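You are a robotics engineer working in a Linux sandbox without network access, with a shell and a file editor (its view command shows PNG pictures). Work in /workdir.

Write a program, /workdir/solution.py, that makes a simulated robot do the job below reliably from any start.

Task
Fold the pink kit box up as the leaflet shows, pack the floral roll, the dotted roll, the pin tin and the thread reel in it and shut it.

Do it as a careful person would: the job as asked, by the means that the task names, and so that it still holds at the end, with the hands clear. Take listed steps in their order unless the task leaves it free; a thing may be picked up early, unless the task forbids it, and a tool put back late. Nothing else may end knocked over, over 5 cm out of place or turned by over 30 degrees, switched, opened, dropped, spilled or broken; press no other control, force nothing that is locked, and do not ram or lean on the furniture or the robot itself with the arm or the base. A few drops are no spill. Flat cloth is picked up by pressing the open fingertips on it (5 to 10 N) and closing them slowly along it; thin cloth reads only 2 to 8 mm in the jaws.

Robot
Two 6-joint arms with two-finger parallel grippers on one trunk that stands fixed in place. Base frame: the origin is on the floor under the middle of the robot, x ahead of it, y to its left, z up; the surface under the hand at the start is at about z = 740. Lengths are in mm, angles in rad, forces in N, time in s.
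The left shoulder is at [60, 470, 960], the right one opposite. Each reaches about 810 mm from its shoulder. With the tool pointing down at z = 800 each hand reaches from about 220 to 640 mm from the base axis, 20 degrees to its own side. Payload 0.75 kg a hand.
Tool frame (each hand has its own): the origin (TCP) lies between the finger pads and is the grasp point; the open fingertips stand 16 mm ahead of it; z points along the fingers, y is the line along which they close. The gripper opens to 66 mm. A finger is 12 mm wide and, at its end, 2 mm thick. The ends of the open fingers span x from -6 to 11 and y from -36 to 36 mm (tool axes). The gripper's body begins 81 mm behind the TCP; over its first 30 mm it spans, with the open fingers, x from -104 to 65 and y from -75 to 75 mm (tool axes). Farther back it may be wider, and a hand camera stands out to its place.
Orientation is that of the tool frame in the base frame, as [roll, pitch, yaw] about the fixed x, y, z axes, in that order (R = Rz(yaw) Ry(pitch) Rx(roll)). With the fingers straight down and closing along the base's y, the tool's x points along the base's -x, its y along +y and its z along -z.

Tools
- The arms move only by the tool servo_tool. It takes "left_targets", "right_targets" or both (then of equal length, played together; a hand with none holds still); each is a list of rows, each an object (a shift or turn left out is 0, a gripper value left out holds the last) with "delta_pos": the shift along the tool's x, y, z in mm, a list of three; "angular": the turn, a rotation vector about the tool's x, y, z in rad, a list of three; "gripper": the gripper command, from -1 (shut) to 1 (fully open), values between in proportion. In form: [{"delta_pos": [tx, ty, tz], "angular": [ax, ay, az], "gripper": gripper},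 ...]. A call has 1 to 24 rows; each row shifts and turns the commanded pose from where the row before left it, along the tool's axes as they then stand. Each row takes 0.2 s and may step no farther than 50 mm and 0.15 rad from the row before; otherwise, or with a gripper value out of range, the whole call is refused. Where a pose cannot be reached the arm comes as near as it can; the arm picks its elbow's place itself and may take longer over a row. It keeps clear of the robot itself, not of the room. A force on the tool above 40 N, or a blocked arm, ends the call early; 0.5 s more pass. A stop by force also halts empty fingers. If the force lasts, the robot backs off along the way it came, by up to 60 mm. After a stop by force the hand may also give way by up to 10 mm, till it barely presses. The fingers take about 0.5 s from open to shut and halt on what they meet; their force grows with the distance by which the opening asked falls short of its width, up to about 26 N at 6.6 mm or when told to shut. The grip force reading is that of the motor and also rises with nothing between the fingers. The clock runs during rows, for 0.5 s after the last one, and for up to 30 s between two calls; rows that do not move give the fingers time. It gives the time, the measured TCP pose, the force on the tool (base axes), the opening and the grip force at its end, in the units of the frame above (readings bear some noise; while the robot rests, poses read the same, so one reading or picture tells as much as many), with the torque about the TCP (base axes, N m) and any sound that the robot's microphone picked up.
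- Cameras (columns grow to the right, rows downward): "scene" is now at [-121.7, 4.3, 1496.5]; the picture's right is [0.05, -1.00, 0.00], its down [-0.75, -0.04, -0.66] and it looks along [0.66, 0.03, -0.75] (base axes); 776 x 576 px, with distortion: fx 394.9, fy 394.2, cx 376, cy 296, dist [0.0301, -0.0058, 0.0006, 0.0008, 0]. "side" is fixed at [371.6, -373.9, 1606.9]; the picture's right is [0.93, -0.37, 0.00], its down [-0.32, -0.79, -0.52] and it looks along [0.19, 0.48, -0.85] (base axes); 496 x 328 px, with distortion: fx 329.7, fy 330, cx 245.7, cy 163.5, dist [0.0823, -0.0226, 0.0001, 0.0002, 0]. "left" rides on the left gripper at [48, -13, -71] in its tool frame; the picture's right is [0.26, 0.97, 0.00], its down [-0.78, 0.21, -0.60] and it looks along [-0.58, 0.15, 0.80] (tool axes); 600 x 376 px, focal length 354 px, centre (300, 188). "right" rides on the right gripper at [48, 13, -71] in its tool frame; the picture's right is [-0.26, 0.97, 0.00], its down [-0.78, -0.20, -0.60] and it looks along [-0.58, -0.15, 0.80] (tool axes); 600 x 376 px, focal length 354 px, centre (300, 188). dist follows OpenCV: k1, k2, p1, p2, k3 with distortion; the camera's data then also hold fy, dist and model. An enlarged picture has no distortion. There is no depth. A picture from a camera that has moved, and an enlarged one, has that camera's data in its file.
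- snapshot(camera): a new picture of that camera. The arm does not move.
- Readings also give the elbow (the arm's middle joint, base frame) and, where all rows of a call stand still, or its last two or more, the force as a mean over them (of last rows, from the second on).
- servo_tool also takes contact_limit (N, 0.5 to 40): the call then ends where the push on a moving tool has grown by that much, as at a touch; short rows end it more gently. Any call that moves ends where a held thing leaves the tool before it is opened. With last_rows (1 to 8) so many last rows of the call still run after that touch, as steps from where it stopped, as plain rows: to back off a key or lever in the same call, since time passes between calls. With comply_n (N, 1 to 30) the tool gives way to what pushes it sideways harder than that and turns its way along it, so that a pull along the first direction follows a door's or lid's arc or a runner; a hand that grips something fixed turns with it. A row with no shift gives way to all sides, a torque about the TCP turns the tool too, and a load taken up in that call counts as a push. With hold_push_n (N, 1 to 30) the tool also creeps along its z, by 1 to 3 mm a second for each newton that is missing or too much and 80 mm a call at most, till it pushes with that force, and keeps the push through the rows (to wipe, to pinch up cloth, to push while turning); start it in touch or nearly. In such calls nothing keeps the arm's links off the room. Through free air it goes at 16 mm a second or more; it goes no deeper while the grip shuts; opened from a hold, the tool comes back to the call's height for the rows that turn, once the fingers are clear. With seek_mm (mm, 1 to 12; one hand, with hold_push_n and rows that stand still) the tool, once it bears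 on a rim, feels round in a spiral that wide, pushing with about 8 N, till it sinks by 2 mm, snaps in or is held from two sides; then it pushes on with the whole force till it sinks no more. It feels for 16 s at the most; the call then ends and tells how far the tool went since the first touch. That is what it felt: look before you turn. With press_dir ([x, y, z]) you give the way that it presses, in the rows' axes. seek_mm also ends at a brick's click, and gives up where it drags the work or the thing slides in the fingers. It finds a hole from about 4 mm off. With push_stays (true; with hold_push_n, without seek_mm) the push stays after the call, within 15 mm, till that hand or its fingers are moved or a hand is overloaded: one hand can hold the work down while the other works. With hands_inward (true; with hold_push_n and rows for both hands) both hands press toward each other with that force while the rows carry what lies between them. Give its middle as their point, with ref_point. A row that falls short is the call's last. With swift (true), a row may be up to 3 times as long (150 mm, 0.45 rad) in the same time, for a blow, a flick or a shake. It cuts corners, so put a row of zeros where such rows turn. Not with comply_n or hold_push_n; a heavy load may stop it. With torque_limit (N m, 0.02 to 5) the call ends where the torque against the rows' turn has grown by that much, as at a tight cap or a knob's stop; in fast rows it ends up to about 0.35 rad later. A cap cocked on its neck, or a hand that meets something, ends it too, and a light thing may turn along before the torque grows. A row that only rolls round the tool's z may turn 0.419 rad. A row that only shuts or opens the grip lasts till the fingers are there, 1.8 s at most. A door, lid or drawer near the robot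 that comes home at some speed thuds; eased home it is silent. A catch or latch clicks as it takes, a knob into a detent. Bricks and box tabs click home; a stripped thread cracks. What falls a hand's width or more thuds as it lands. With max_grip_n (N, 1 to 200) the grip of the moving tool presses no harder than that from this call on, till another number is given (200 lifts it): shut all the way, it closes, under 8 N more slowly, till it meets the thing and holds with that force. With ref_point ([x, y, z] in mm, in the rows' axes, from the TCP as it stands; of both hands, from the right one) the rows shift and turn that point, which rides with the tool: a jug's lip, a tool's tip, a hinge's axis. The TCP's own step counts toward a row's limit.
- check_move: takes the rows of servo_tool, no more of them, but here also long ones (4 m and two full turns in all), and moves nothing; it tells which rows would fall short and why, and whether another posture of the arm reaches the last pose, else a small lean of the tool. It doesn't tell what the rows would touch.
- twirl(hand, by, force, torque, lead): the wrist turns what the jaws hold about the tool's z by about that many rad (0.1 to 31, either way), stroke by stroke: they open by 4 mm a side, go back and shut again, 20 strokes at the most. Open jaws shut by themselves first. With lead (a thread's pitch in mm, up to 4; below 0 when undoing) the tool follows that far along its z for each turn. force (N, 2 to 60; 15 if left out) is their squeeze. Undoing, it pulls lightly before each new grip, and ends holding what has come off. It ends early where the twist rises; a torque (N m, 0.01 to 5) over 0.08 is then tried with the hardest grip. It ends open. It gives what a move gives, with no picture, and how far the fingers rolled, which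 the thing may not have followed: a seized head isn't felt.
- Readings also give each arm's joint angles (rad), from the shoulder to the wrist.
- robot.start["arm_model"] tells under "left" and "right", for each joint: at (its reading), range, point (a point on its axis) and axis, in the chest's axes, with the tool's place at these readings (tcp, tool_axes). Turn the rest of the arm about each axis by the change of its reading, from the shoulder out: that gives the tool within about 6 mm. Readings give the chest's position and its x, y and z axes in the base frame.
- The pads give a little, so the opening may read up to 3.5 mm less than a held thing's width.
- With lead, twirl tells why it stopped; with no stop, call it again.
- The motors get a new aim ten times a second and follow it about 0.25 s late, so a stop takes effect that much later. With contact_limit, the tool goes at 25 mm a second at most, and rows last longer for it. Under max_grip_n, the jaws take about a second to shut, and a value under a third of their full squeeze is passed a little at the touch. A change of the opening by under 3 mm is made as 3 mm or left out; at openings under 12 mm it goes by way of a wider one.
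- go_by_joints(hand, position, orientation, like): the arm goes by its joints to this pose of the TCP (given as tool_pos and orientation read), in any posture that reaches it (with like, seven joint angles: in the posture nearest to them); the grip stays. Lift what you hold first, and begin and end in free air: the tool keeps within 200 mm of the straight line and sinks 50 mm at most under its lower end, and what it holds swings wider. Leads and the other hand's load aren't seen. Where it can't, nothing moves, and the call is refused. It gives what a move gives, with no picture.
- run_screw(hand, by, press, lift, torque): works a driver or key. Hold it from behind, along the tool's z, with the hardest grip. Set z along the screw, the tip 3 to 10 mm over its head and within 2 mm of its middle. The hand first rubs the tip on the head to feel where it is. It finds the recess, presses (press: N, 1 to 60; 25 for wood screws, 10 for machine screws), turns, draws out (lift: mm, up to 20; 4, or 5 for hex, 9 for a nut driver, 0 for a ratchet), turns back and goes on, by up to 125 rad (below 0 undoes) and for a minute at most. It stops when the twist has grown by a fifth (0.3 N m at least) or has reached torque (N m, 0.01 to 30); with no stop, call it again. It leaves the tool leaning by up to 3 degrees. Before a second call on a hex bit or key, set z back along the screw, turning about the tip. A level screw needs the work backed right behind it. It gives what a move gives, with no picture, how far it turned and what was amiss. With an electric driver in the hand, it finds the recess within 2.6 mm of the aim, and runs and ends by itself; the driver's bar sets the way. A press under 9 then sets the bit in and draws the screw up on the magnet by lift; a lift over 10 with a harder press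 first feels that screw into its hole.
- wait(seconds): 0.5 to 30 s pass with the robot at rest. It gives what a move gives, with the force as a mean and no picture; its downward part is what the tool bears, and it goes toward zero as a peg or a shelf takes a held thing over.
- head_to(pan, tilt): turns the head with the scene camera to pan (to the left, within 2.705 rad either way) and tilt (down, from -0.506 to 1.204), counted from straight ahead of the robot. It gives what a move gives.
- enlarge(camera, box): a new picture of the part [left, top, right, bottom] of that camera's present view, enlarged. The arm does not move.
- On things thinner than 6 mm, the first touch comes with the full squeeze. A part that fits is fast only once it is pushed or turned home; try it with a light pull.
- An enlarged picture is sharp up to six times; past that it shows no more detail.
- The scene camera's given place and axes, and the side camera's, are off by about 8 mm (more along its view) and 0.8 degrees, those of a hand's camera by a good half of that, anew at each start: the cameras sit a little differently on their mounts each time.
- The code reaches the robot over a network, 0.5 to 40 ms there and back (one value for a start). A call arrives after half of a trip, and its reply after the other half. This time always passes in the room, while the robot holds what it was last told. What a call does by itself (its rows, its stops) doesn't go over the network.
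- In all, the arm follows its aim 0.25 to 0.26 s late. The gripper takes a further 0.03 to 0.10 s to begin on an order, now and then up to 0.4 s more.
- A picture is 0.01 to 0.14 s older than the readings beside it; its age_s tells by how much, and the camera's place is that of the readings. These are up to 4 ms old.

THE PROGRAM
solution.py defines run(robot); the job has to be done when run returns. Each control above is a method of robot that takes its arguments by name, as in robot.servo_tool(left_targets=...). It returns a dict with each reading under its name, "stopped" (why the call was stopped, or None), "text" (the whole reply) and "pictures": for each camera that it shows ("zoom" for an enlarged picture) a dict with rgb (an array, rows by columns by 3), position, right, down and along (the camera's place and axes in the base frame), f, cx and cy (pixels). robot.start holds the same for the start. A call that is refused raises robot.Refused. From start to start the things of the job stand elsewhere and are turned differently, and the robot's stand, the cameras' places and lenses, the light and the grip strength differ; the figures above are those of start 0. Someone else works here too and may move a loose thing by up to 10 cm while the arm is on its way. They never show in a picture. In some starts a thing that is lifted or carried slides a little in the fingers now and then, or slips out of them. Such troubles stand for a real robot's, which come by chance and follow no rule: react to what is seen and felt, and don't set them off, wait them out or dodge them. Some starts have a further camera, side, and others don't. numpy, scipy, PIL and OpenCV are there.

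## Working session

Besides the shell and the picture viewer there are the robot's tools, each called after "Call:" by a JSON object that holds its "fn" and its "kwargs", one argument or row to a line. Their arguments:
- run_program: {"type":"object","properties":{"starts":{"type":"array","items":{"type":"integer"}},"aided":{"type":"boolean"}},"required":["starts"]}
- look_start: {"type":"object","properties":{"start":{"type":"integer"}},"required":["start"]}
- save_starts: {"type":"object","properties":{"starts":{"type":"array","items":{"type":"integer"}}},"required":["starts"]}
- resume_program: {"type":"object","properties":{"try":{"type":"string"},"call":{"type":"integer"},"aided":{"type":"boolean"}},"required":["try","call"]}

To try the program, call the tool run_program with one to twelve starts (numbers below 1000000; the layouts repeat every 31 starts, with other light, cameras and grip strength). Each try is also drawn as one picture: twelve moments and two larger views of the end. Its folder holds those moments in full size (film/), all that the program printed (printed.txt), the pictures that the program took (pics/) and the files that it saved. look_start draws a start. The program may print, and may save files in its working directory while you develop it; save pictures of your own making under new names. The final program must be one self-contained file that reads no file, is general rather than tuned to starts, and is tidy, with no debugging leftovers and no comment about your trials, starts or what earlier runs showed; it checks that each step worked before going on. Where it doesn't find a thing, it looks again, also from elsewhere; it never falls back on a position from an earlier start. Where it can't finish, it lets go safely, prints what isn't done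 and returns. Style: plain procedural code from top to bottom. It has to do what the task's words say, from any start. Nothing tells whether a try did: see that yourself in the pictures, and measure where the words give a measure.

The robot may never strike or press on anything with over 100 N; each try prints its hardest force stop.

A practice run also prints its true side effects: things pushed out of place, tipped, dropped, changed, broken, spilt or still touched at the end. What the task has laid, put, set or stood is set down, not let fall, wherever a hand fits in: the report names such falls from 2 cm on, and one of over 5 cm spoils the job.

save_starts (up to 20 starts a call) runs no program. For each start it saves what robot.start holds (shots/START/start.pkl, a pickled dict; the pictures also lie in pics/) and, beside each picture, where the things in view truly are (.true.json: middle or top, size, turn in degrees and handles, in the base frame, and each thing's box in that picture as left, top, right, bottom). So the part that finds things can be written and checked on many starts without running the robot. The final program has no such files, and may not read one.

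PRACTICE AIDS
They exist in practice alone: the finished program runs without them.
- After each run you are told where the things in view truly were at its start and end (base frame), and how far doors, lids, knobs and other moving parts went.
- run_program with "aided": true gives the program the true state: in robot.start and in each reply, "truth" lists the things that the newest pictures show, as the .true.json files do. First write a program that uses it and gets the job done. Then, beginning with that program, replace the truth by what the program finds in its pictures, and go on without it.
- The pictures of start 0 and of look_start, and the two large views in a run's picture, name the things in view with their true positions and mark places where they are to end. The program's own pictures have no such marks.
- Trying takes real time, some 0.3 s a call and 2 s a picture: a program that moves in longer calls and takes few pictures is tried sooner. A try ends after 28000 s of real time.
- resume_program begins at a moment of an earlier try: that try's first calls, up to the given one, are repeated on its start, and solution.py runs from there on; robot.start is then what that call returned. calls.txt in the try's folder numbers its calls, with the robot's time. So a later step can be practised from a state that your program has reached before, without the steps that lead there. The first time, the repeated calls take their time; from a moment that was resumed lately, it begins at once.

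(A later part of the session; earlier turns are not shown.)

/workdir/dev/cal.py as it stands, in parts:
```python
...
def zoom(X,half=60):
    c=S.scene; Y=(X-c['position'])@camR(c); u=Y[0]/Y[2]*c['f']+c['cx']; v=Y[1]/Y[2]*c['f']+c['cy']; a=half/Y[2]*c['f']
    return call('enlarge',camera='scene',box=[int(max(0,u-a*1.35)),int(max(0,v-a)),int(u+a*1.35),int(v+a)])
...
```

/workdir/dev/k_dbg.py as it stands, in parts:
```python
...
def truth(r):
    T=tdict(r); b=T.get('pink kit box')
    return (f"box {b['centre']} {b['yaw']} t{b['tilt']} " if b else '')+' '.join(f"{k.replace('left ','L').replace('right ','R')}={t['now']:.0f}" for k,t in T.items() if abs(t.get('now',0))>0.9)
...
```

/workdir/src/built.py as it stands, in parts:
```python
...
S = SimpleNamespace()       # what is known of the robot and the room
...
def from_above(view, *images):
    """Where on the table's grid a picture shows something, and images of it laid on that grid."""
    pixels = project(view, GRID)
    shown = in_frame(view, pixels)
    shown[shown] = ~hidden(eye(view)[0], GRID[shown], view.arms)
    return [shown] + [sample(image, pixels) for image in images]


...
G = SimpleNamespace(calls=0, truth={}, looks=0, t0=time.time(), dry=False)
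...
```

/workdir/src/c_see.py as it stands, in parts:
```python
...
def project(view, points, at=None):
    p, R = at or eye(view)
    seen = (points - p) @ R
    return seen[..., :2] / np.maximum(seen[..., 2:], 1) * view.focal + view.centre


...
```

Call:
{"fn": "run_program", "kwargs": {
  "starts": [0,8,19,27],
  "aided": true
}}

```text
start 0: the program ran to its end; ended at 51 s after 35 calls; force stops 0; side effects: none; picture: runs/058_start0/film.png
truly, at the start (base frame, mm): pink kit box middle [550.0, 267.0, 741.0], turned 4.0 degrees; floral roll middle [587.0, -66.0, 754.0], turned -55.0 degrees; pink kit box inside top [550.0, 269.0, 743.0], turned 4.0 degrees; dotted roll middle [597.0, -192.0, 754.0], turned -45.0 degrees; pin tin middle [416.0, -183.0, 750.0], turned -107.0 degrees; thread reel middle [486.0, -79.0, 757.0], turned -180.0 degrees; pink kit box left side middle [426.0, 258.0, 741.0], turned to 0.0 degrees (shut 90.0, open 0.0); pink kit box left front ear middle [434.0, 156.0, 741.0], turned to -0.0 degrees (shut 90.0, open 0.0); pink kit box left back ear middle [419.0, 356.0, 741.0], turned to 0.0 degrees (shut 90.0, open 0.0); pink kit box front wall middle [557.0, 168.0, 741.0], turned to -0.0 degrees (shut 90.0, open 0.0); pink kit box wall top middle [559.0, 142.0, 741.0], turned to -0.0 degrees (shut 90.0, open 0.0); pink kit box inner wall middle [561.0, 117.0, 741.0], turned to 0.0 degrees (shut 90.0, open 0.0); pink kit box back wall middle [543.0, 366.0, 741.0], turned to -0.0 degrees (shut 90.0, open 0.0); pink kit box left lid wing middle [422.0, 454.0, 741.0], turned to 0.0 degrees (shut 90.0, open 0.0); pink kit box right side middle [674.0, 276.0, 741.0], turned to 0.0 degrees (shut 90.0, open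 0.0); pink kit box lid middle [536.0, 460.0, 741.0], turned to 0.0 degrees (shut 90.0, open 0.0)
truly, at the end (base frame, mm): pink kit box middle [550.0, 267.0, 741.0], turned 4.0 degrees; floral roll middle [587.0, -66.0, 754.0], turned -55.0 degrees; pink kit box inside top [550.0, 269.0, 743.0], turned 4.0 degrees; dotted roll middle [597.0, -192.0, 754.0], turned -45.0 degrees; pin tin middle [416.0, -183.0, 750.0], turned -107.0 degrees; thread reel middle [486.0, -79.0, 757.0], turned -180.0 degrees; pink kit box left lid wing middle [422.0, 454.0, 741.0], turned to 0.0 degrees (shut 90.0, open 0.0); pink kit box left back ear middle [419.0, 356.0, 741.0], turned to 0.0 degrees (shut 90.0, open 0.0); pink kit box left side middle [426.0, 258.0, 741.0], turned to 0.0 degrees (shut 90.0, open 0.0); pink kit box lid middle [536.0, 460.0, 741.0], turned to 0.0 degrees (shut 90.0, open 0.0); pink kit box lid flap middle [529.0, 549.0, 741.0], turned to 0.0 degrees (shut 90.0, open 0.0); pink kit box back wall middle [543.0, 366.0, 741.0], turned to -0.0 degrees (shut 90.0, open 0.0); pink kit box left front ear middle [434.0, 156.0, 741.0], turned to -0.0 degrees (shut 90.0, open 0.0); pink kit box right lid wing middle [650.0, 471.0, 741.0], turned to 0.0 degrees (shut 90.0, open 0.0); pink kit box right back ear middle [666.0, 374.0, 741.0], turned to 0.0 degrees (shut 90.0, open 0.0); pink kit box front wall middle [557.0, 168.0, 741.0], turned to -0.0 degrees (shut 90.0, open 0.0)
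truly, parts that move: pink kit box left side turns from 90 (shut) to 0 (open) degrees: 0 at the start, 0 to 0 on the way, 0 at the end; pink kit box left front ear turns from 90 (shut) to 0 (open) degrees: -0 at the start, -0 to -0 on the way, -0 at the end; pink kit box left back ear turns from 90 (shut) to 0 (open) degrees: 0 at the start, 0 to 0 on the way, 0 at the end; pink kit box front wall turns from 90 (shut) to 0 (open) degrees: -0 at the start, -0 to -0 on the way, -0 at the end; pink kit box wall top turns from 90 (shut) to 0 (open) degrees: -0 at the start, -0 to -0 on the way, -0 at the end; pink kit box inner wall turns from 90 (shut) to 0 (open) degrees: 0 at the start, 0 to 0 on the way, 0 at the end; pink kit box back wall turns from 90 (shut) to 0 (open) degrees: -0 at the start, -0 to -0 on the way, -0 at the end; pink kit box left lid wing turns from 90 (shut) to 0 (open) degrees: 0 at the start, 0 to 0 on the way, 0 at the end
   shares [88.]
  c7 t6 box 549 253 4.2 (-1 -14 +0)
   shares [90. 77.]
  c11 t15 box 549 254 4.3 (-1 -13 +0)
   shares [88. 79.]
  c14 t18 box 550 255 4.2 (+0 -12 +0)
   shares [88. 75.]
  c17 t21 box 550 256 4.3 (+0 -11 +0)
   shares [90. 83.]
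  c20 t25 box 550 259 4.3 (-0 -8 +0)
   shares [88. 85.]
  c23 t29 box 550 261 4.2 (+0 -6 +0)
   shares [88. 72.]
  c26 t32 box 550 260 4.2 (+0 -7 +0)
   fingers left 0.21067666272867558
   shares [90. 90.]
  c30 t40 box 551 260 4.1 (+1 -7 +0)
   shares [94. 90.]
  c33 t45 box 551 261 4.2 (+1 -6 +0)
room 306.0 -453.0 (inf, 0.0, 0.0)
== survey done: call 34, clock 51, real 72 | 
left [-0.6   0.03 -0.3   0.17 -0.18  1.  ] [ 0.64 -2.57  0.71]
right [-0.53  0.3  -1.01  1.77 -0.06  1.12] [-1.67  0.49 -0.46]
[ 3.56  8.04 -3.69] [0.09 0.73 0.01]

start 8: the program ran to its end; ended at 44 s after 32 calls; force stops 0; side effects: none; picture: runs/058_start8/film.png
truly, at the start (base frame, mm): pink kit box middle [320.0, 413.0, 741.0], turned 18.0 degrees; floral roll middle [435.0, 94.0, 754.0], turned 66.0 degrees; pink kit box inside top [320.0, 415.0, 743.0], turned 18.0 degrees; dotted roll middle [485.0, -51.0, 754.0], turned -147.0 degrees; pin tin middle [325.0, -7.0, 750.0], turned -87.0 degrees; thread reel middle [321.0, 75.0, 757.0], turned 166.0 degrees; pink kit box front wall middle [350.0, 319.0, 741.0], turned to -0.0 degrees (shut 90.0, open 0.0); pink kit box wall top middle [358.0, 294.0, 741.0], turned to -0.0 degrees (shut 90.0, open 0.0); pink kit box inner wall middle [366.0, 270.0, 741.0], turned to 0.0 degrees (shut 90.0, open 0.0); pink kit box left side middle [202.0, 376.0, 741.0], turned to 0.0 degrees (shut 90.0, open 0.0); pink kit box left front ear middle [233.0, 279.0, 741.0], turned to -0.0 degrees (shut 90.0, open 0.0); pink kit box right side middle [439.0, 451.0, 741.0], turned to 0.0 degrees (shut 90.0, open 0.0); pink kit box right front ear middle [469.0, 354.0, 741.0], turned to -0.0 degrees (shut 90.0, open 0.0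); pink kit box back wall middle [290.0, 508.0, 741.0], turned to -0.0 degrees (shut 90.0, open 0.0); pink kit box left back ear middle [172.0, 470.0, 741.0], turned to 0.0 degrees (shut 90.0, open 0.0); pink kit box right back ear middle [409.0, 545.0, 741.0], turned to 0.0 degrees (shut 90.0, open 0.0)
truly, at the end (base frame, mm): pink kit box middle [320.0, 413.0, 741.0], turned 18.0 degrees; floral roll middle [435.0, 94.0, 754.0], turned 66.0 degrees; pink kit box inside top [320.0, 415.0, 743.0], turned 18.0 degrees; dotted roll middle [485.0, -51.0, 754.0], turned -147.0 degrees; pin tin middle [325.0, -7.0, 750.0], turned -87.0 degrees; thread reel middle [321.0, 75.0, 757.0], turned 166.0 degrees; pink kit box back wall middle [290.0, 508.0, 741.0], turned to -0.0 degrees (shut 90.0, open 0.0); pink kit box right side middle [439.0, 451.0, 741.0], turned to 0.0 degrees (shut 90.0, open 0.0); pink kit box front wall middle [350.0, 319.0, 741.0], turned to -0.0 degrees (shut 90.0, open 0.0); pink kit box left side middle [202.0, 376.0, 741.0], turned to 0.0 degrees (shut 90.0, open 0.0); pink kit box right back ear middle [409.0, 545.0, 741.0], turned to 0.0 degrees (shut 90.0, open 0.0); pink kit box left back ear middle [172.0, 470.0, 741.0], turned to 0.0 degrees (shut 90.0, open 0.0); pink kit box wall top middle [358.0, 294.0, 741.0], turned to -0.0 degrees (shut 90.0, open 0.0); pink kit box lid middle [262.0, 598.0, 741.0], turned to 0.0 degrees (shut 90.0, open 0.0); pink kit box right front ear middle [469.0, 354.0, 741.0], turned to -0.0 degrees (shut 90.0, open 0.0); pink kit box inner wall middle [366.0, 270.0, 741.0], turned to 0.0 degrees (shut 90.0, open 0.0)
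truly, parts that move: pink kit box front wall turns from 90 (shut) to 0 (open) degrees: -0 at the start, -0 to -0 on the way, -0 at the end; pink kit box wall top turns from 90 (shut) to 0 (open) degrees: -0 at the start, -0 to -0 on the way, -0 at the end; pink kit box inner wall turns from 90 (shut) to 0 (open) degrees: 0 at the start, 0 to 0 on the way, 0 at the end; pink kit box left side turns from 90 (shut) to 0 (open) degrees: 0 at the start, 0 to 0 on the way, 0 at the end; pink kit box left front ear turns from 90 (shut) to 0 (open) degrees: -0 at the start, -0 to -0 on the way, -0 at the end; pink kit box right side turns from 90 (shut) to 0 (open) degrees: 0 at the start, 0 to 0 on the way, 0 at the end; pink kit box right front ear turns from 90 (shut) to 0 (open) degrees: -0 at the start, -0 to -0 on the way, -0 at the end; pink kit box back wall turns from 90 (shut) to 0 (open) degrees: -0 at the start, -0 to -0 on the way, -0 at the end
   shares [80.]
  c7 t5 box 330 421 17.3 (+10 +8 -1)
   shares [81. 65.]
  c11 t13 box 323 416 17.5 (+3 +3 -0)
   shares [79. 84.]
  c14 t16 box 317 418 17.8 (-3 +5 -0)
   shares [81. 79.]
  c17 t19 box 316 417 17.8 (-4 +4 -0)
   shares [73. 97.]
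  c20 t24 box 316 417 17.8 (-4 +4 -0)
   shares [79. 73.]
  c23 t27 box 316 418 17.8 (-4 +5 -0)
   shares [78. 69.]
  c26 t30 box 314 416 17.9 (-6 +3 -0)
   fingers left 0.21159540192854115
   shares [66. 79.]
  c30 t40 box 315 413 18.0 (-5 +0 -0)
room 246.0 -297.0 (np.float64(670.0), np.float64(127.0), np.float64(617.0))
== survey done: call 31, clock 44, real 65 | 
left [-0.05 -0.08 -0.12  0.67  2.17  1.27] [3.68 1.58 5.4 ]
right [ 2.1  -0.01 -0.45 -5.43 -0.73 -3.05] [0.24 1.03 0.69]
[ -9.58 -11.28   0.66] [-0.5   0.29  0.59]

start 19: the program ran to its end; ended at 55 s after 40 calls; force stops 0; side effects: none; picture: runs/058_start19/film.png
truly, at the start (base frame, mm): pink kit box middle [421.0, 248.0, 741.0], turned 176.0 degrees; floral roll middle [430.0, -85.0, 754.0], turned -90.0 degrees; pink kit box inside top [421.0, 247.0, 743.0], turned 176.0 degrees; dotted roll middle [406.0, -200.0, 754.0], turned -73.0 degrees; pin tin middle [293.0, -168.0, 750.0], turned -84.0 degrees; thread reel middle [273.0, -78.0, 757.0], turned 157.0 degrees; pink kit box lid flap middle [403.0, -34.0, 741.0], turned to 0.0 degrees (shut 90.0, open 0.0); pink kit box right back ear middle [291.0, 158.0, 741.0], turned to 0.0 degrees (shut 90.0, open 0.0); pink kit box right lid wing middle [295.0, 60.0, 741.0], turned to 0.0 degrees (shut 90.0, open 0.0); pink kit box lid middle [409.0, 55.0, 741.0], turned to 0.0 degrees (shut 90.0, open 0.0); pink kit box back wall middle [415.0, 149.0, 741.0], turned to -0.0 degrees (shut 90.0, open 0.0); pink kit box right side middle [297.0, 256.0, 741.0], turned to 0.0 degrees (shut 90.0, open 0.0); pink kit box left lid wing middle [522.0, 45.0, 741.0], turned to 0.0 degrees (shut 90.0, open 0.0); pink kit box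 right front ear middle [304.0, 358.0, 741.0], turned to -0.0 degrees (shut 90.0, open 0.0); pink kit box front wall middle [428.0, 347.0, 741.0], turned to -0.0 degrees (shut 90.0, open 0.0); pink kit box left back ear middle [539.0, 142.0, 741.0], turned to 0.0 degrees (shut 90.0, open 0.0)
truly, at the end (base frame, mm): pink kit box middle [421.0, 248.0, 741.0], turned 176.0 degrees; floral roll middle [430.0, -85.0, 754.0], turned -90.0 degrees; pink kit box inside top [421.0, 247.0, 743.0], turned 176.0 degrees; dotted roll middle [406.0, -200.0, 754.0], turned -73.0 degrees; pin tin middle [293.0, -168.0, 750.0], turned -84.0 degrees; thread reel middle [273.0, -78.0, 757.0], turned 157.0 degrees; pink kit box right front ear middle [304.0, 358.0, 741.0], turned to -0.0 degrees (shut 90.0, open 0.0); pink kit box inner wall middle [431.0, 399.0, 741.0], turned to 0.0 degrees (shut 90.0, open 0.0); pink kit box wall top middle [430.0, 373.0, 741.0], turned to -0.0 degrees (shut 90.0, open 0.0); pink kit box front wall middle [428.0, 347.0, 741.0], turned to -0.0 degrees (shut 90.0, open 0.0); pink kit box right side middle [297.0, 256.0, 741.0], turned to 0.0 degrees (shut 90.0, open 0.0); pink kit box left front ear middle [552.0, 342.0, 741.0], turned to -0.0 degrees (shut 90.0, open 0.0); pink kit box right back ear middle [291.0, 158.0, 741.0], turned to 0.0 degrees (shut 90.0, open 0.0); pink kit box left side middle [545.0, 240.0, 741.0], turned to 0.0 degrees (shut 90.0, open 0.0); pink kit box back wall middle [415.0, 149.0, 741.0], turned to -0.0 degrees (shut 90.0, open 0.0); pink kit box lid flap middle [403.0, -34.0, 741.0], turned to 0.0 degrees (shut 90.0, open 0.0)
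truly, parts that move: pink kit box lid flap turns from 90 (shut) to 0 (open) degrees: 0 at the start, 0 to 0 on the way, 0 at the end; pink kit box right back ear turns from 90 (shut) to 0 (open) degrees: 0 at the start, 0 to 0 on the way, 0 at the end; pink kit box right lid wing turns from 90 (shut) to 0 (open) degrees: 0 at the start, 0 to 0 on the way, 0 at the end; pink kit box lid turns from 90 (shut) to 0 (open) degrees: 0 at the start, 0 to 0 on the way, 0 at the end; pink kit box back wall turns from 90 (shut) to 0 (open) degrees: -0 at the start, -0 to -0 on the way, -0 at the end; pink kit box right side turns from 90 (shut) to 0 (open) degrees: 0 at the start, 0 to 0 on the way, 0 at the end; pink kit box left lid wing turns from 90 (shut) to 0 (open) degrees: 0 at the start, 0 to 0 on the way, 0 at the end; pink kit box right front ear turns from 90 (shut) to 0 (open) degrees: -0 at the start, -0 to -0 on the way, -0 at the end
   shares [87.]
  c7 t6 box 428 244 176.0 (+7 -4 +0)
   shares [85. 95.]
  c10 t13 box 423 247 176.3 (+2 -1 +0)
   shares [90. 98.]
  c13 t16 box 418 248 176.5 (-3 +0 +0)
   shares [90. 92.]
  c16 t19 box 418 248 176.5 (-3 -0 +1)
   shares [89. 73.]
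  c19 t23 box 418 248 176.5 (-3 +0 +0)
   shares [86. 74.]
  c22 t26 box 417 248 176.6 (-4 -0 +1)
   shares [86. 81.]
  c25 t30 box 418 248 176.5 (-3 -0 +1)
   fingers left 0.1712953328105412
   shares [79. 75.]
  c29 t39 box 419 248 176.6 (-2 +0 +1)
   shares [83. 90.]
  c32 t43 box 419 248 176.7 (-2 +0 +1)
   shares [80. 94.]
  c35 t46 box 419 248 176.7 (-2 +0 +1)
   shares [83. 78.]
  c38 t49 box 419 249 176.7 (-2 +1 +1)
   fingers right 0.21731492138751005
room 243.0 -444.0 (np.float64(703.0), np.float64(100.0), np.float64(422.0))
== survey done: call 39, clock 55, real 79 | 
left [ 1.21 -0.29  0.16 -2.27  1.32  0.89] [-0.73  5.18 -4.01]
right [ 1.83  0.72 -0.51 -4.7  -0.44  0.51] [-1.62 -0.92  6.17]
[-4.32 -1.41  4.95] [-0.    0.06  0.8 ]

start 27: the program ran to its end; ended at 56 s after 41 calls; force stops 0; side effects: none; picture: runs/058_start27/film.png
truly, at the start (base frame, mm): pink kit box middle [315.0, 170.0, 741.0], turned -102.0 degrees; floral roll middle [422.0, -86.0, 754.0], turned 93.0 degrees; pink kit box inside top [316.0, 169.0, 743.0], turned -102.0 degrees; dotted roll middle [441.0, -198.0, 754.0], turned 52.0 degrees; pin tin middle [305.0, -154.0, 750.0], turned -84.0 degrees; thread reel middle [305.0, -61.0, 757.0], turned 176.0 degrees; pink kit box right back ear middle [385.0, 28.0, 741.0], turned to 0.0 degrees (shut 90.0, open 0.0); pink kit box right side middle [289.0, 48.0, 741.0], turned to 0.0 degrees (shut 90.0, open 0.0); pink kit box back wall middle [412.0, 149.0, 741.0], turned to -0.0 degrees (shut 90.0, open 0.0); pink kit box front wall middle [218.0, 191.0, 741.0], turned to -0.0 degrees (shut 90.0, open 0.0); pink kit box right lid wing middle [483.0, 17.0, 741.0], turned to 0.0 degrees (shut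 90.0, open 0.0); pink kit box wall top middle [192.0, 196.0, 741.0], turned to -0.0 degrees (shut 90.0, open 0.0); pink kit box left side middle [341.0, 291.0, 741.0], turned to 0.0 degrees (shut 90.0, open 0.0); pink kit box right front ear middle [189.0, 70.0, 741.0], turned to -0.0 degrees (shut 90.0, open 0.0); pink kit box inner wall middle [168.0, 201.0, 741.0], turned to -0.0 degrees (shut 90.0, open 0.0); pink kit box left back ear middle [437.0, 270.0, 741.0], turned to 0.0 degrees (shut 90.0, open 0.0)
truly, at the end (base frame, mm): pink kit box middle [315.0, 170.0, 741.0], turned -102.0 degrees; floral roll middle [422.0, -86.0, 754.0], turned 93.0 degrees; pink kit box inside top [316.0, 169.0, 743.0], turned -102.0 degrees; dotted roll middle [441.0, -198.0, 754.0], turned 52.0 degrees; pin tin middle [305.0, -154.0, 750.0], turned -84.0 degrees; thread reel middle [305.0, -61.0, 757.0], turned 176.0 degrees; pink kit box left front ear middle [241.0, 312.0, 741.0], turned to -0.0 degrees (shut 90.0, open 0.0); pink kit box left side middle [341.0, 291.0, 741.0], turned to 0.0 degrees (shut 90.0, open 0.0); pink kit box left back ear middle [437.0, 270.0, 741.0], turned to 0.0 degrees (shut 90.0, open 0.0); pink kit box front wall middle [218.0, 191.0, 741.0], turned to -0.0 degrees (shut 90.0, open 0.0); pink kit box wall top middle [192.0, 196.0, 741.0], turned to -0.0 degrees (shut 90.0, open 0.0); pink kit box inner wall middle [168.0, 201.0, 741.0], turned to -0.0 degrees (shut 90.0, open 0.0); pink kit box left lid wing middle [531.0, 240.0, 741.0], turned to 0.0 degrees (shut 90.0, open 0.0); pink kit box back wall middle [412.0, 149.0, 741.0], turned to -0.0 degrees (shut 90.0, open 0.0); pink kit box lid middle [504.0, 129.0, 741.0], turned to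 0.0 degrees (shut 90.0, open 0.0); pink kit box right back ear middle [385.0, 28.0, 741.0], turned to 0.0 degrees (shut 90.0, open 0.0)
truly, parts that move: pink kit box right back ear turns from 90 (shut) to 0 (open) degrees: 0 at the start, 0 to 0 on the way, 0 at the end; pink kit box right side turns from 90 (shut) to 0 (open) degrees: 0 at the start, 0 to 0 on the way, 0 at the end; pink kit box back wall turns from 90 (shut) to 0 (open) degrees: -0 at the start, -0 to -0 on the way, -0 at the end; pink kit box front wall turns from 90 (shut) to 0 (open) degrees: -0 at the start, -0 to -0 on the way, -0 at the end; pink kit box right lid wing turns from 90 (shut) to 0 (open) degrees: 0 at the start, 0 to 0 on the way, 0 at the end; pink kit box wall top turns from 90 (shut) to 0 (open) degrees: -0 at the start, -0 to -0 on the way, -0 at the end; pink kit box left side turns from 90 (shut) to 0 (open) degrees: 0 at the start, 0 to 0 on the way, 0 at the end; pink kit box right front ear turns from 90 (shut) to 0 (open) degrees: -0 at the start, -0 to -0 on the way, -0 at the end
   shares [94.]
  c7 t6 box 318 179 -101.9 (+3 +9 +0)
   shares [95. 94.]
  c10 t12 box 317 173 -102.0 (+2 +3 +0)
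   shares [93. 80.]
  c13 t15 box 315 172 -101.9 (-0 +2 +0)
   shares [96. 96.]
  c16 t18 box 314 171 -101.9 (-1 +1 +0)
   shares [ 92. 100.]
  c19 t22 box 314 170 -101.9 (-1 -0 +0)
   shares [95. 79.]
  c22 t25 box 312 171 -101.8 (-3 +1 +0)
   shares [96. 79.]
  c25 t28 box 312 171 -101.7 (-3 +1 +0)
   fingers left 0.18738868451499127
   shares [89. 95.]
  c29 t37 box 313 170 -101.6 (-2 +0 +0)
   shares [95. 99.]
  c32 t41 box 314 171 -101.5 (-1 +1 +1)
   shares [95. 98.]
  c35 t44 box 314 171 -101.5 (-1 +1 +1)
   shares [94. 88.]
  c38 t49 box 313 171 -101.5 (-2 +1 +0)
   fingers right 0.21393645927197624
room 246.0 -444.0 (np.float64(697.0), np.float64(154.0), np.float64(467.0))
== survey done: call 40, clock 55, real 81 | 
left [ 1.14 -0.46  0.46 -1.36  0.91  1.98] [ 0.45 -2.4  -3.29]
right [ 1.94  0.6  -0.88 -4.3  -1.15  0.8 ] [13.68  5.81 -9.69]
[-3.06 -9.05  0.34] [-0.47  0.39  0.38]
```

```bash
cd /workdir/src; cat > ld.py <<'E'
from built import *
import glob,sys,built
def fat(v):
    for k in ('red','blue','light','flush','pink'): setattr(v,k,getattr(v,k).astype('f4'))
    return v
def load(f):
    d=pickle.load(open(f,'rb')); vars(S).update(d['S']); G.truth=d['truth']; S.r={}
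    for v in d.get('views',[])+[d['view']]*('view' in d) if 'view' in d else d['views']: fat(v)
    return d
E
cat > o2.py <<'E'
from ld import *
rows=[]
for s in (0,8,19,27):
    v=load(glob.glob(f'../runs/058_start{s}/overview*')[0])['view']; print(v.size)
    shown,red,blue,light=from_above(v,v.red,v.blue,v.light)
    im=np.stack([128+blue*400,light*1.3,128+red*400],-1).clip(0,255)*(.4+.6*shown[...,None])
    rows.append(im[::-1,::-1].astype('uint8'))
    for x,y in((780,250),(800,100),(850,200),(650,200),(500,-350),(750,600),(800,-300)):
        i,j=x//3,(y+750)//3; print('(%.2f %.2f %.0f)'%(np.median(red[i-4:i+4,j-4:j+4]),np.median(blue[i-4:i+4,j-4:j+4]),np.median(light[i-4:i+4,j-4:j+4])),end=' ')
    print()
cv2.imwrite('../m.png',np.vstack([np.hstack(rows[:2]),np.hstack(rows[2:])]))
E
python3 o2.py; ls ../runs/058_start0 ../runs/058_start0/pics | tr '\n' ' '
```

```text
[776 577]
(0.01 -0.01 84) (0.00 -0.01 80) (0.01 -0.02 70) (0.37 0.01 119) (-0.02 0.03 105) (0.00 -0.00 103) (-0.02 0.04 98) 
[776 577]
(0.49 -0.07 119) (-0.05 0.11 91) (0.12 -0.13 138) (0.01 -0.04 101) (0.30 -0.29 137) (0.05 -0.03 127) (0.29 -0.34 145) 
[776 577]
(0.46 -0.05 92) (0.47 -0.04 104) (0.11 -0.11 131) (-0.00 -0.00 89) (-0.01 -0.01 95) (-0.00 0.01 109) (-0.01 0.02 108) 
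[776 577]
(0.13 -0.11 135) (0.51 -0.03 109) (0.14 -0.10 125) (0.12 0.01 100) (-0.01 0.02 90) (-0.01 0.01 106) (-0.02 0.04 105) 
../runs/058_start0: calls.txt ck_survey.pkl film film.png look001_7.pkl look002_11.pkl look003_14.pkl look004_17.pkl look005_20.pkl look006_23.pkl look007_26.pkl look008_30.pkl look009_33.pkl overview_6.pkl pics printed.txt solution.py things_35.pkl  ../runs/058_start0/pics: 000_left.json 000_left.png 000_right.json 000_right.png 000_scene.json 000_scene.png 000_side.json 000_side.png 006_scene.json 006_scene.png 007_zoom.json 007_zoom.png 008_zoom.json 008_zoom.png 012_zoom.json 012_zoom.png 013_left.json 013_left.png 015_zoom.json 015_zoom.png 016_left.json 016_left.png 019_zoom.json 019_zoom.png 020_left.json 020_left.png 022_zoom.json 022_zoom.png 023_left.json 023_left.png 026_zoom.json 026_zoom.png 027_left.json 027_left.png 029_zoom.json 029_zoom.png 030_left.json 030_left.png 035_zoom.json 035_zoom.png 036_right.json 036_right.png 038_zoom.json 038_zoom.png 039_right.json 039_right.png 042_zoom.json 042_zoom.png 
```

View /workdir/m.png

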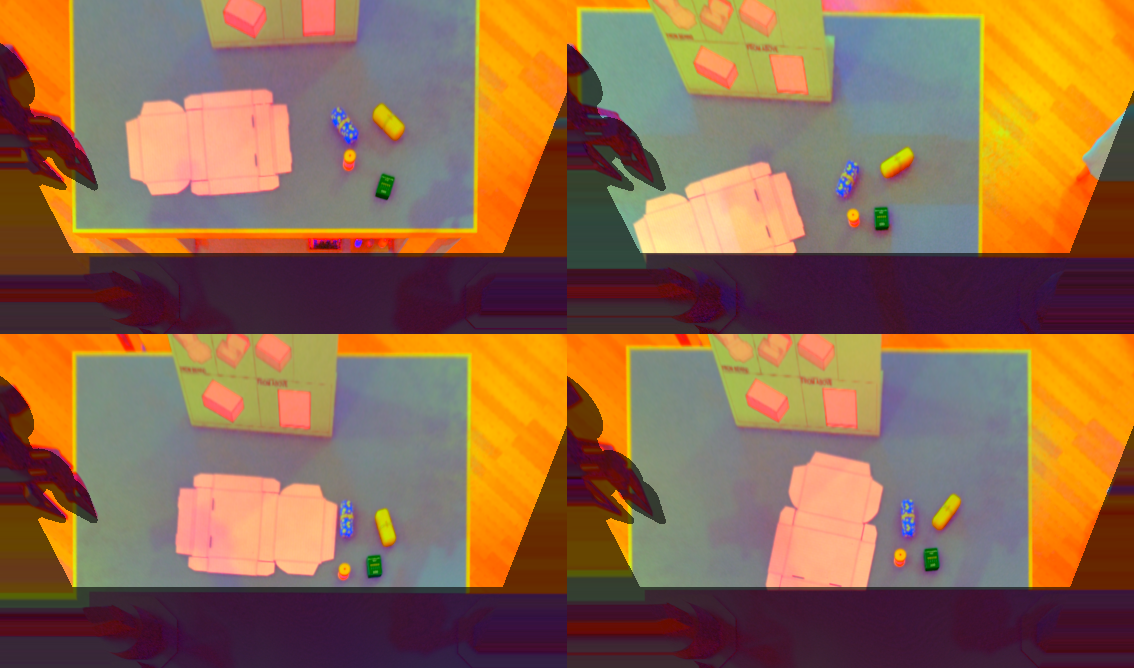

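```bash
cd /workdir/src; cat > o3.py <<'E'
from ld import *
rows=[]
for s in (0,8,27):
    d=load(glob.glob(f'../runs/058_start{s}/things*')[0]); v=d['view']; im=cv2.imread(sorted(glob.glob(f'../runs/058_start{s}/pics/*zoom.png'))[-1]); row=[]
    for k in ('floral roll','dotted roll','pin tin','thread reel'):
        u=project(v,np.array(G.truth[k]['centre'])).astype(int); sl=np.s_[u[1]-55:u[1]+55,u[0]-55:u[0]+55]
        r,b=v.red[sl],v.blue[sl]
        cl=np.zeros(r.shape+(3,),'uint8'); cl[(b-r>.3)&(b>.15)]=255,0,0; cl[(b<-.45)&(r<.42)&(r>-.1)]=0,255,255; cl[(r<-.25)&(b<.15)]=0,255,0; cl[r>.42]=0,120,255;cl[(r>.42)&(b>-.24)]=200,150,255; cl[r>.75]=0,0,255
        row+=[(255*(im[sl]/255)**.7).astype('uint8'),cl]; print(k[:3],np.percentile(r[45:65,48:62],[10,50,90])*100,np.percentile(b[45:65,48:62],[10,50,90])*100,end='')
    print(); rows.append(np.hstack(row))
cv2.imwrite('../m.png',cv2.resize(np.vstack(rows),None,fx=1.6,fy=1.6))
E
python3 o3.py
```

```text
flo [-27.    8.7  17.3] [-27.8  -8.2  42. ]dot [17.  18.1 23.8] [-94.2 -38.5 -27.4]pin [-46.  -36.4  -8.5] [-55.9 -40.9 -22.2]thr [ 29.7  42.8 120.8] [-46.4 -38.9  -2.3]
flo [-27.8   6.9  17.9] [-29.6  -5.8  39.2]dot [17.4 22.2 26.3] [-106.8  -69.7  -28.6]pin [-50.6 -34.3  -8.1] [-58.9 -35.4 -16.7]thr [31.1 33.4 34.8] [-51.3 -48.  -42.2]
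flo [-33.  -19.1  12.2] [-18.2  32.2  45.2]dot [19.5 23.6 26.6] [-107.5  -84.9  -52.7]pin [-46.2 -34.   -8.7] [-63.  -41.7 -22.5]thr [ 31.5  33.6 102.4] [-49.4 -46.9 -15.3]
```

View /workdir/m.png

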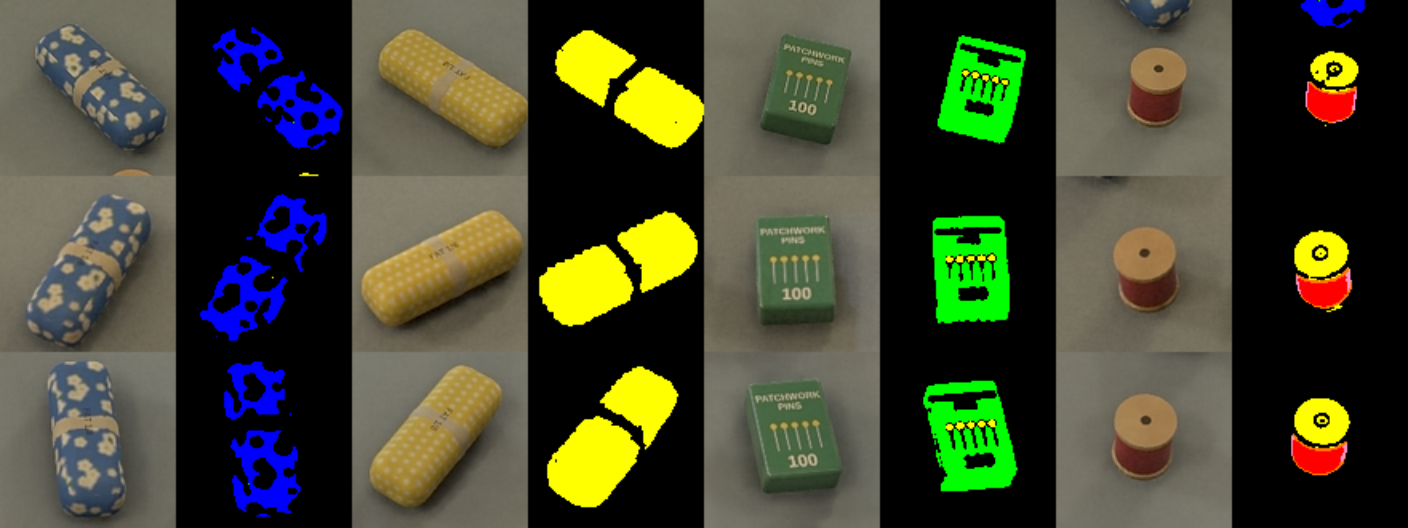

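```bash
cd /workdir/runs; cat 035_start23/printed.txt | cut -c1-170 | head -30; cat 032_start23/printed.txt | cut -c1-150| head -60; grep -h -A12 'wall top\| w ' 036_start23/printed.txt | cut -c1-170 | head -20
```

```text
clamp strain 0.6
  w 1.7
left back ear cost 0.7 lean 20
    peek left back ear=156 left side=80 [385.0, 68.0, 742.0]
box 385 68 1.5 Lside=81 Lback ear=93 Rside=82
clamp strain 1.8
  w 1.7
right back ear cost 0.3 lean 20
    peek right back ear=160 right side=81 left back ear=93 [384.0, 68.0, 742.0]
box 384 68 1.5 Lside=81 Lback ear=93 Rside=82
clamp strain 1.1
  w 1.7
left front ear cost 6.8 lean 20
    peek left front ear=155 left side=80 left back ear=93 right back ear=95 right side=81 [386.0, 66.0, 741.0]
box 386 66 1.9 Lside=81 Lback ear=93 Lfront ear=92 Rside=82
clamp strain 1.2
  w 1.7
right front ear cost 5.8 lean 30
    peek right side=80 right front ear=157 right back ear=95 left front ear=92 left back ear=93 [385.0, 66.0, 741.0]
box 385 66 1.5 Lside=81 Lback ear=93 Lfront ear=92 Rside=82
box 385 66 1.5 Lside=81 Lback ear=93 Lfront ear=92 Rside=82
checkpoint ears call 175
   strain 1.0
   bite a=0 w=58.6 | t-2.5 w56.0 g9 l6 z24 I(2.5 -0.2) 
   squeeze | t-0.5 w55.9 g12 l8 z25 I(2.3 -0.2) 
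   lift | t14.7 w54.7 g12 l13 z25 I(2.5 -0.5) 
   *stroke a=30 w=54.8 | t23.9 w54.0 g9 l14 z26 I(1.8 -0.4) =17 Lfront ear=92 Rfront ear=94 Lside=80 Rside=81
box 385 66 1.5 Lside=81 Lback ear=93 Lfront ear=92 wall top=4 inner wall=3 Rside=82
checkpoint nip call 188
shift 35.3 35.3
shift 31.0 30.8
left side from 0
   strain 1.2
   bite a=0 w=58.6 | t-2.8 w56.2 g9 l6 z22 I(2.1 -0.4) 
   squeeze | t-1.0 w56.0 g12 l7 z25 I(2.2 -0.4) 
   lift | t16.1 w54.7 g12 l11 z24 I(1.9 -0.7) 
   *stroke a=56 w=51.5 | t43.8 w50.0 g8 l12 z27 I(1.8 -1.0) Lside=58
  -> box 431 218 -5.2 Lside=31
left side from 30.9
   strain 1.2
   bite a=31 w=58.1 | t-1.7 w55.1 g5 l1 z19 I(1.1 -0.3) 
   *stroke a=96 w=40.3 | t43.2 w33.1 g0 l4 z22 I(1.0 -0.8) Lside=104
  -> box 430 219 -5.4 Lside=52
left side from 51.8
   strain 1.2
   bite a=52 w=49.6 | t-2.1 w45.4 g2 l0 z21 I(1.8 0.1) 
   *stroke a=119 w=25.2 | t43.6 w12.9 g5 l5 z24 I(2.5 -0.4) Lside=137 Lfront ear=-4 Lback ear=-4
  -> box 429 219 -5.6 Lside=81
carry 0.8846193919824576 0 -1
  w 1.9
box 396 66 0.4 Lside=81
right side from -0.0
   strain 10.0
   bite a=-0 w=58.6 | t-2.9 w56.2 g9 l8 z24 I(1.9 0.0) 
   squeeze | t-0.8 w56.0 g12 l14 z24 I(1.7 0.1) 
   lift | t15.9 w54.7 g13 l12 z18 I(-0.1 0.2) 
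   *stroke a=56 w=51.5 | t43.4 w47.7 g8 l9 z21 I(1.4 0.2) Rside=55 Lside=81
  -> box 389 65 1.3 Lside=81 Rside=26
right side from 26.3
   strain 0.9
   bite a=26 w=58.2 | t-1.8 w56.8 g9 l-2 z23 I(-0.5 -0.1) 
   *stroke a=90 w=43.7 | t43.2 w37.8 g7 l3 z21 I(-1.1 -0.1) Rside=96 Lside=81
  -> box 387 66 1.4 Lside=81 Rside=54
right side from 54.3
   strain 0.9
   bite a=54 w=48.0 | t-2.3 w43.9 g0 l4 z24 I(1.6 0.4) 
   *stroke a=119 w=25.2 | t43.4 w13.5 g5 l9 z20 I(1.1 0.0) Rside=137 Rback ear=-5 Rfront ear=-5 Lside=81
  -> box 383 67 1.7 Lside=81 Rside=82
box 383 67 1.6 Lside=81 Rside=82
checkpoint sides call 119
    peek inner wall=6 wall top=9 front wall=6 right back ear=95 left back ear=93 left front ear=92 right front ear=94 right side=81 left side=80 [385.0, 65.0, 741.0]
    peek inner wall=5 wall top=8 front wall=94 right back ear=95 left back ear=93 left front ear=113 right front ear=117 right side=80 left side=80 [386.0, 65.0, 741.0]
    peek inner wall=5 right back ear=95 left back ear=93 wall top=7 right side=80 front wall=53 left side=80 left front ear=92 [386.0, 65.0, 741.0]
box 386 65 1.5 Lside=80 Lback ear=93 Lfront ear=92 front wall=53 wall top=7 inner wall=5 Rside=80 Rback ear=95
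checkpoint raised call 199
roll strain 1.1 32.91559259934267
 roll w 50.2 g 0 [-1.5, -4.8, 1.1] []
    peek inner wall=8 wall top=11 front wall=92 right back ear=95 left back ear=93 left front ear=98 right front ear=99 right side=80 left side=79 [386.0, 65.0, 741.0]
 roll w 47.7 g 1 [1.9, -2.5, 5.2] []
    peek wall top=48 inner wall=16 front wall=95 left front ear=115 right back ear=95 left back ear=93 right front ear=123 right side=79 left side=76 [386.0, 65.0, 741.0]
 roll w 39.9 g 0 [-8.1, -15.1, 27.7] []
    peek inner wall=34 wall top=44 front wall=96 left front ear=118 right back ear=95 left back ear=93 right front ear=125 left side=78 right side=78 [386.0, 65.0, 741.0]
STOP stopped in row 3 (right hand): the force on the tool passed its limit at 46 N (the readings are from after the stop); the commanded pose is now the measured one
Traceback (most recent call last):
  File "solution.py", line 830, in run
    roll_front('right'); travel('right',[330,-220,900],down(0)); lift_off('left'); park(); lookall(); checkpoint('rolled')
```

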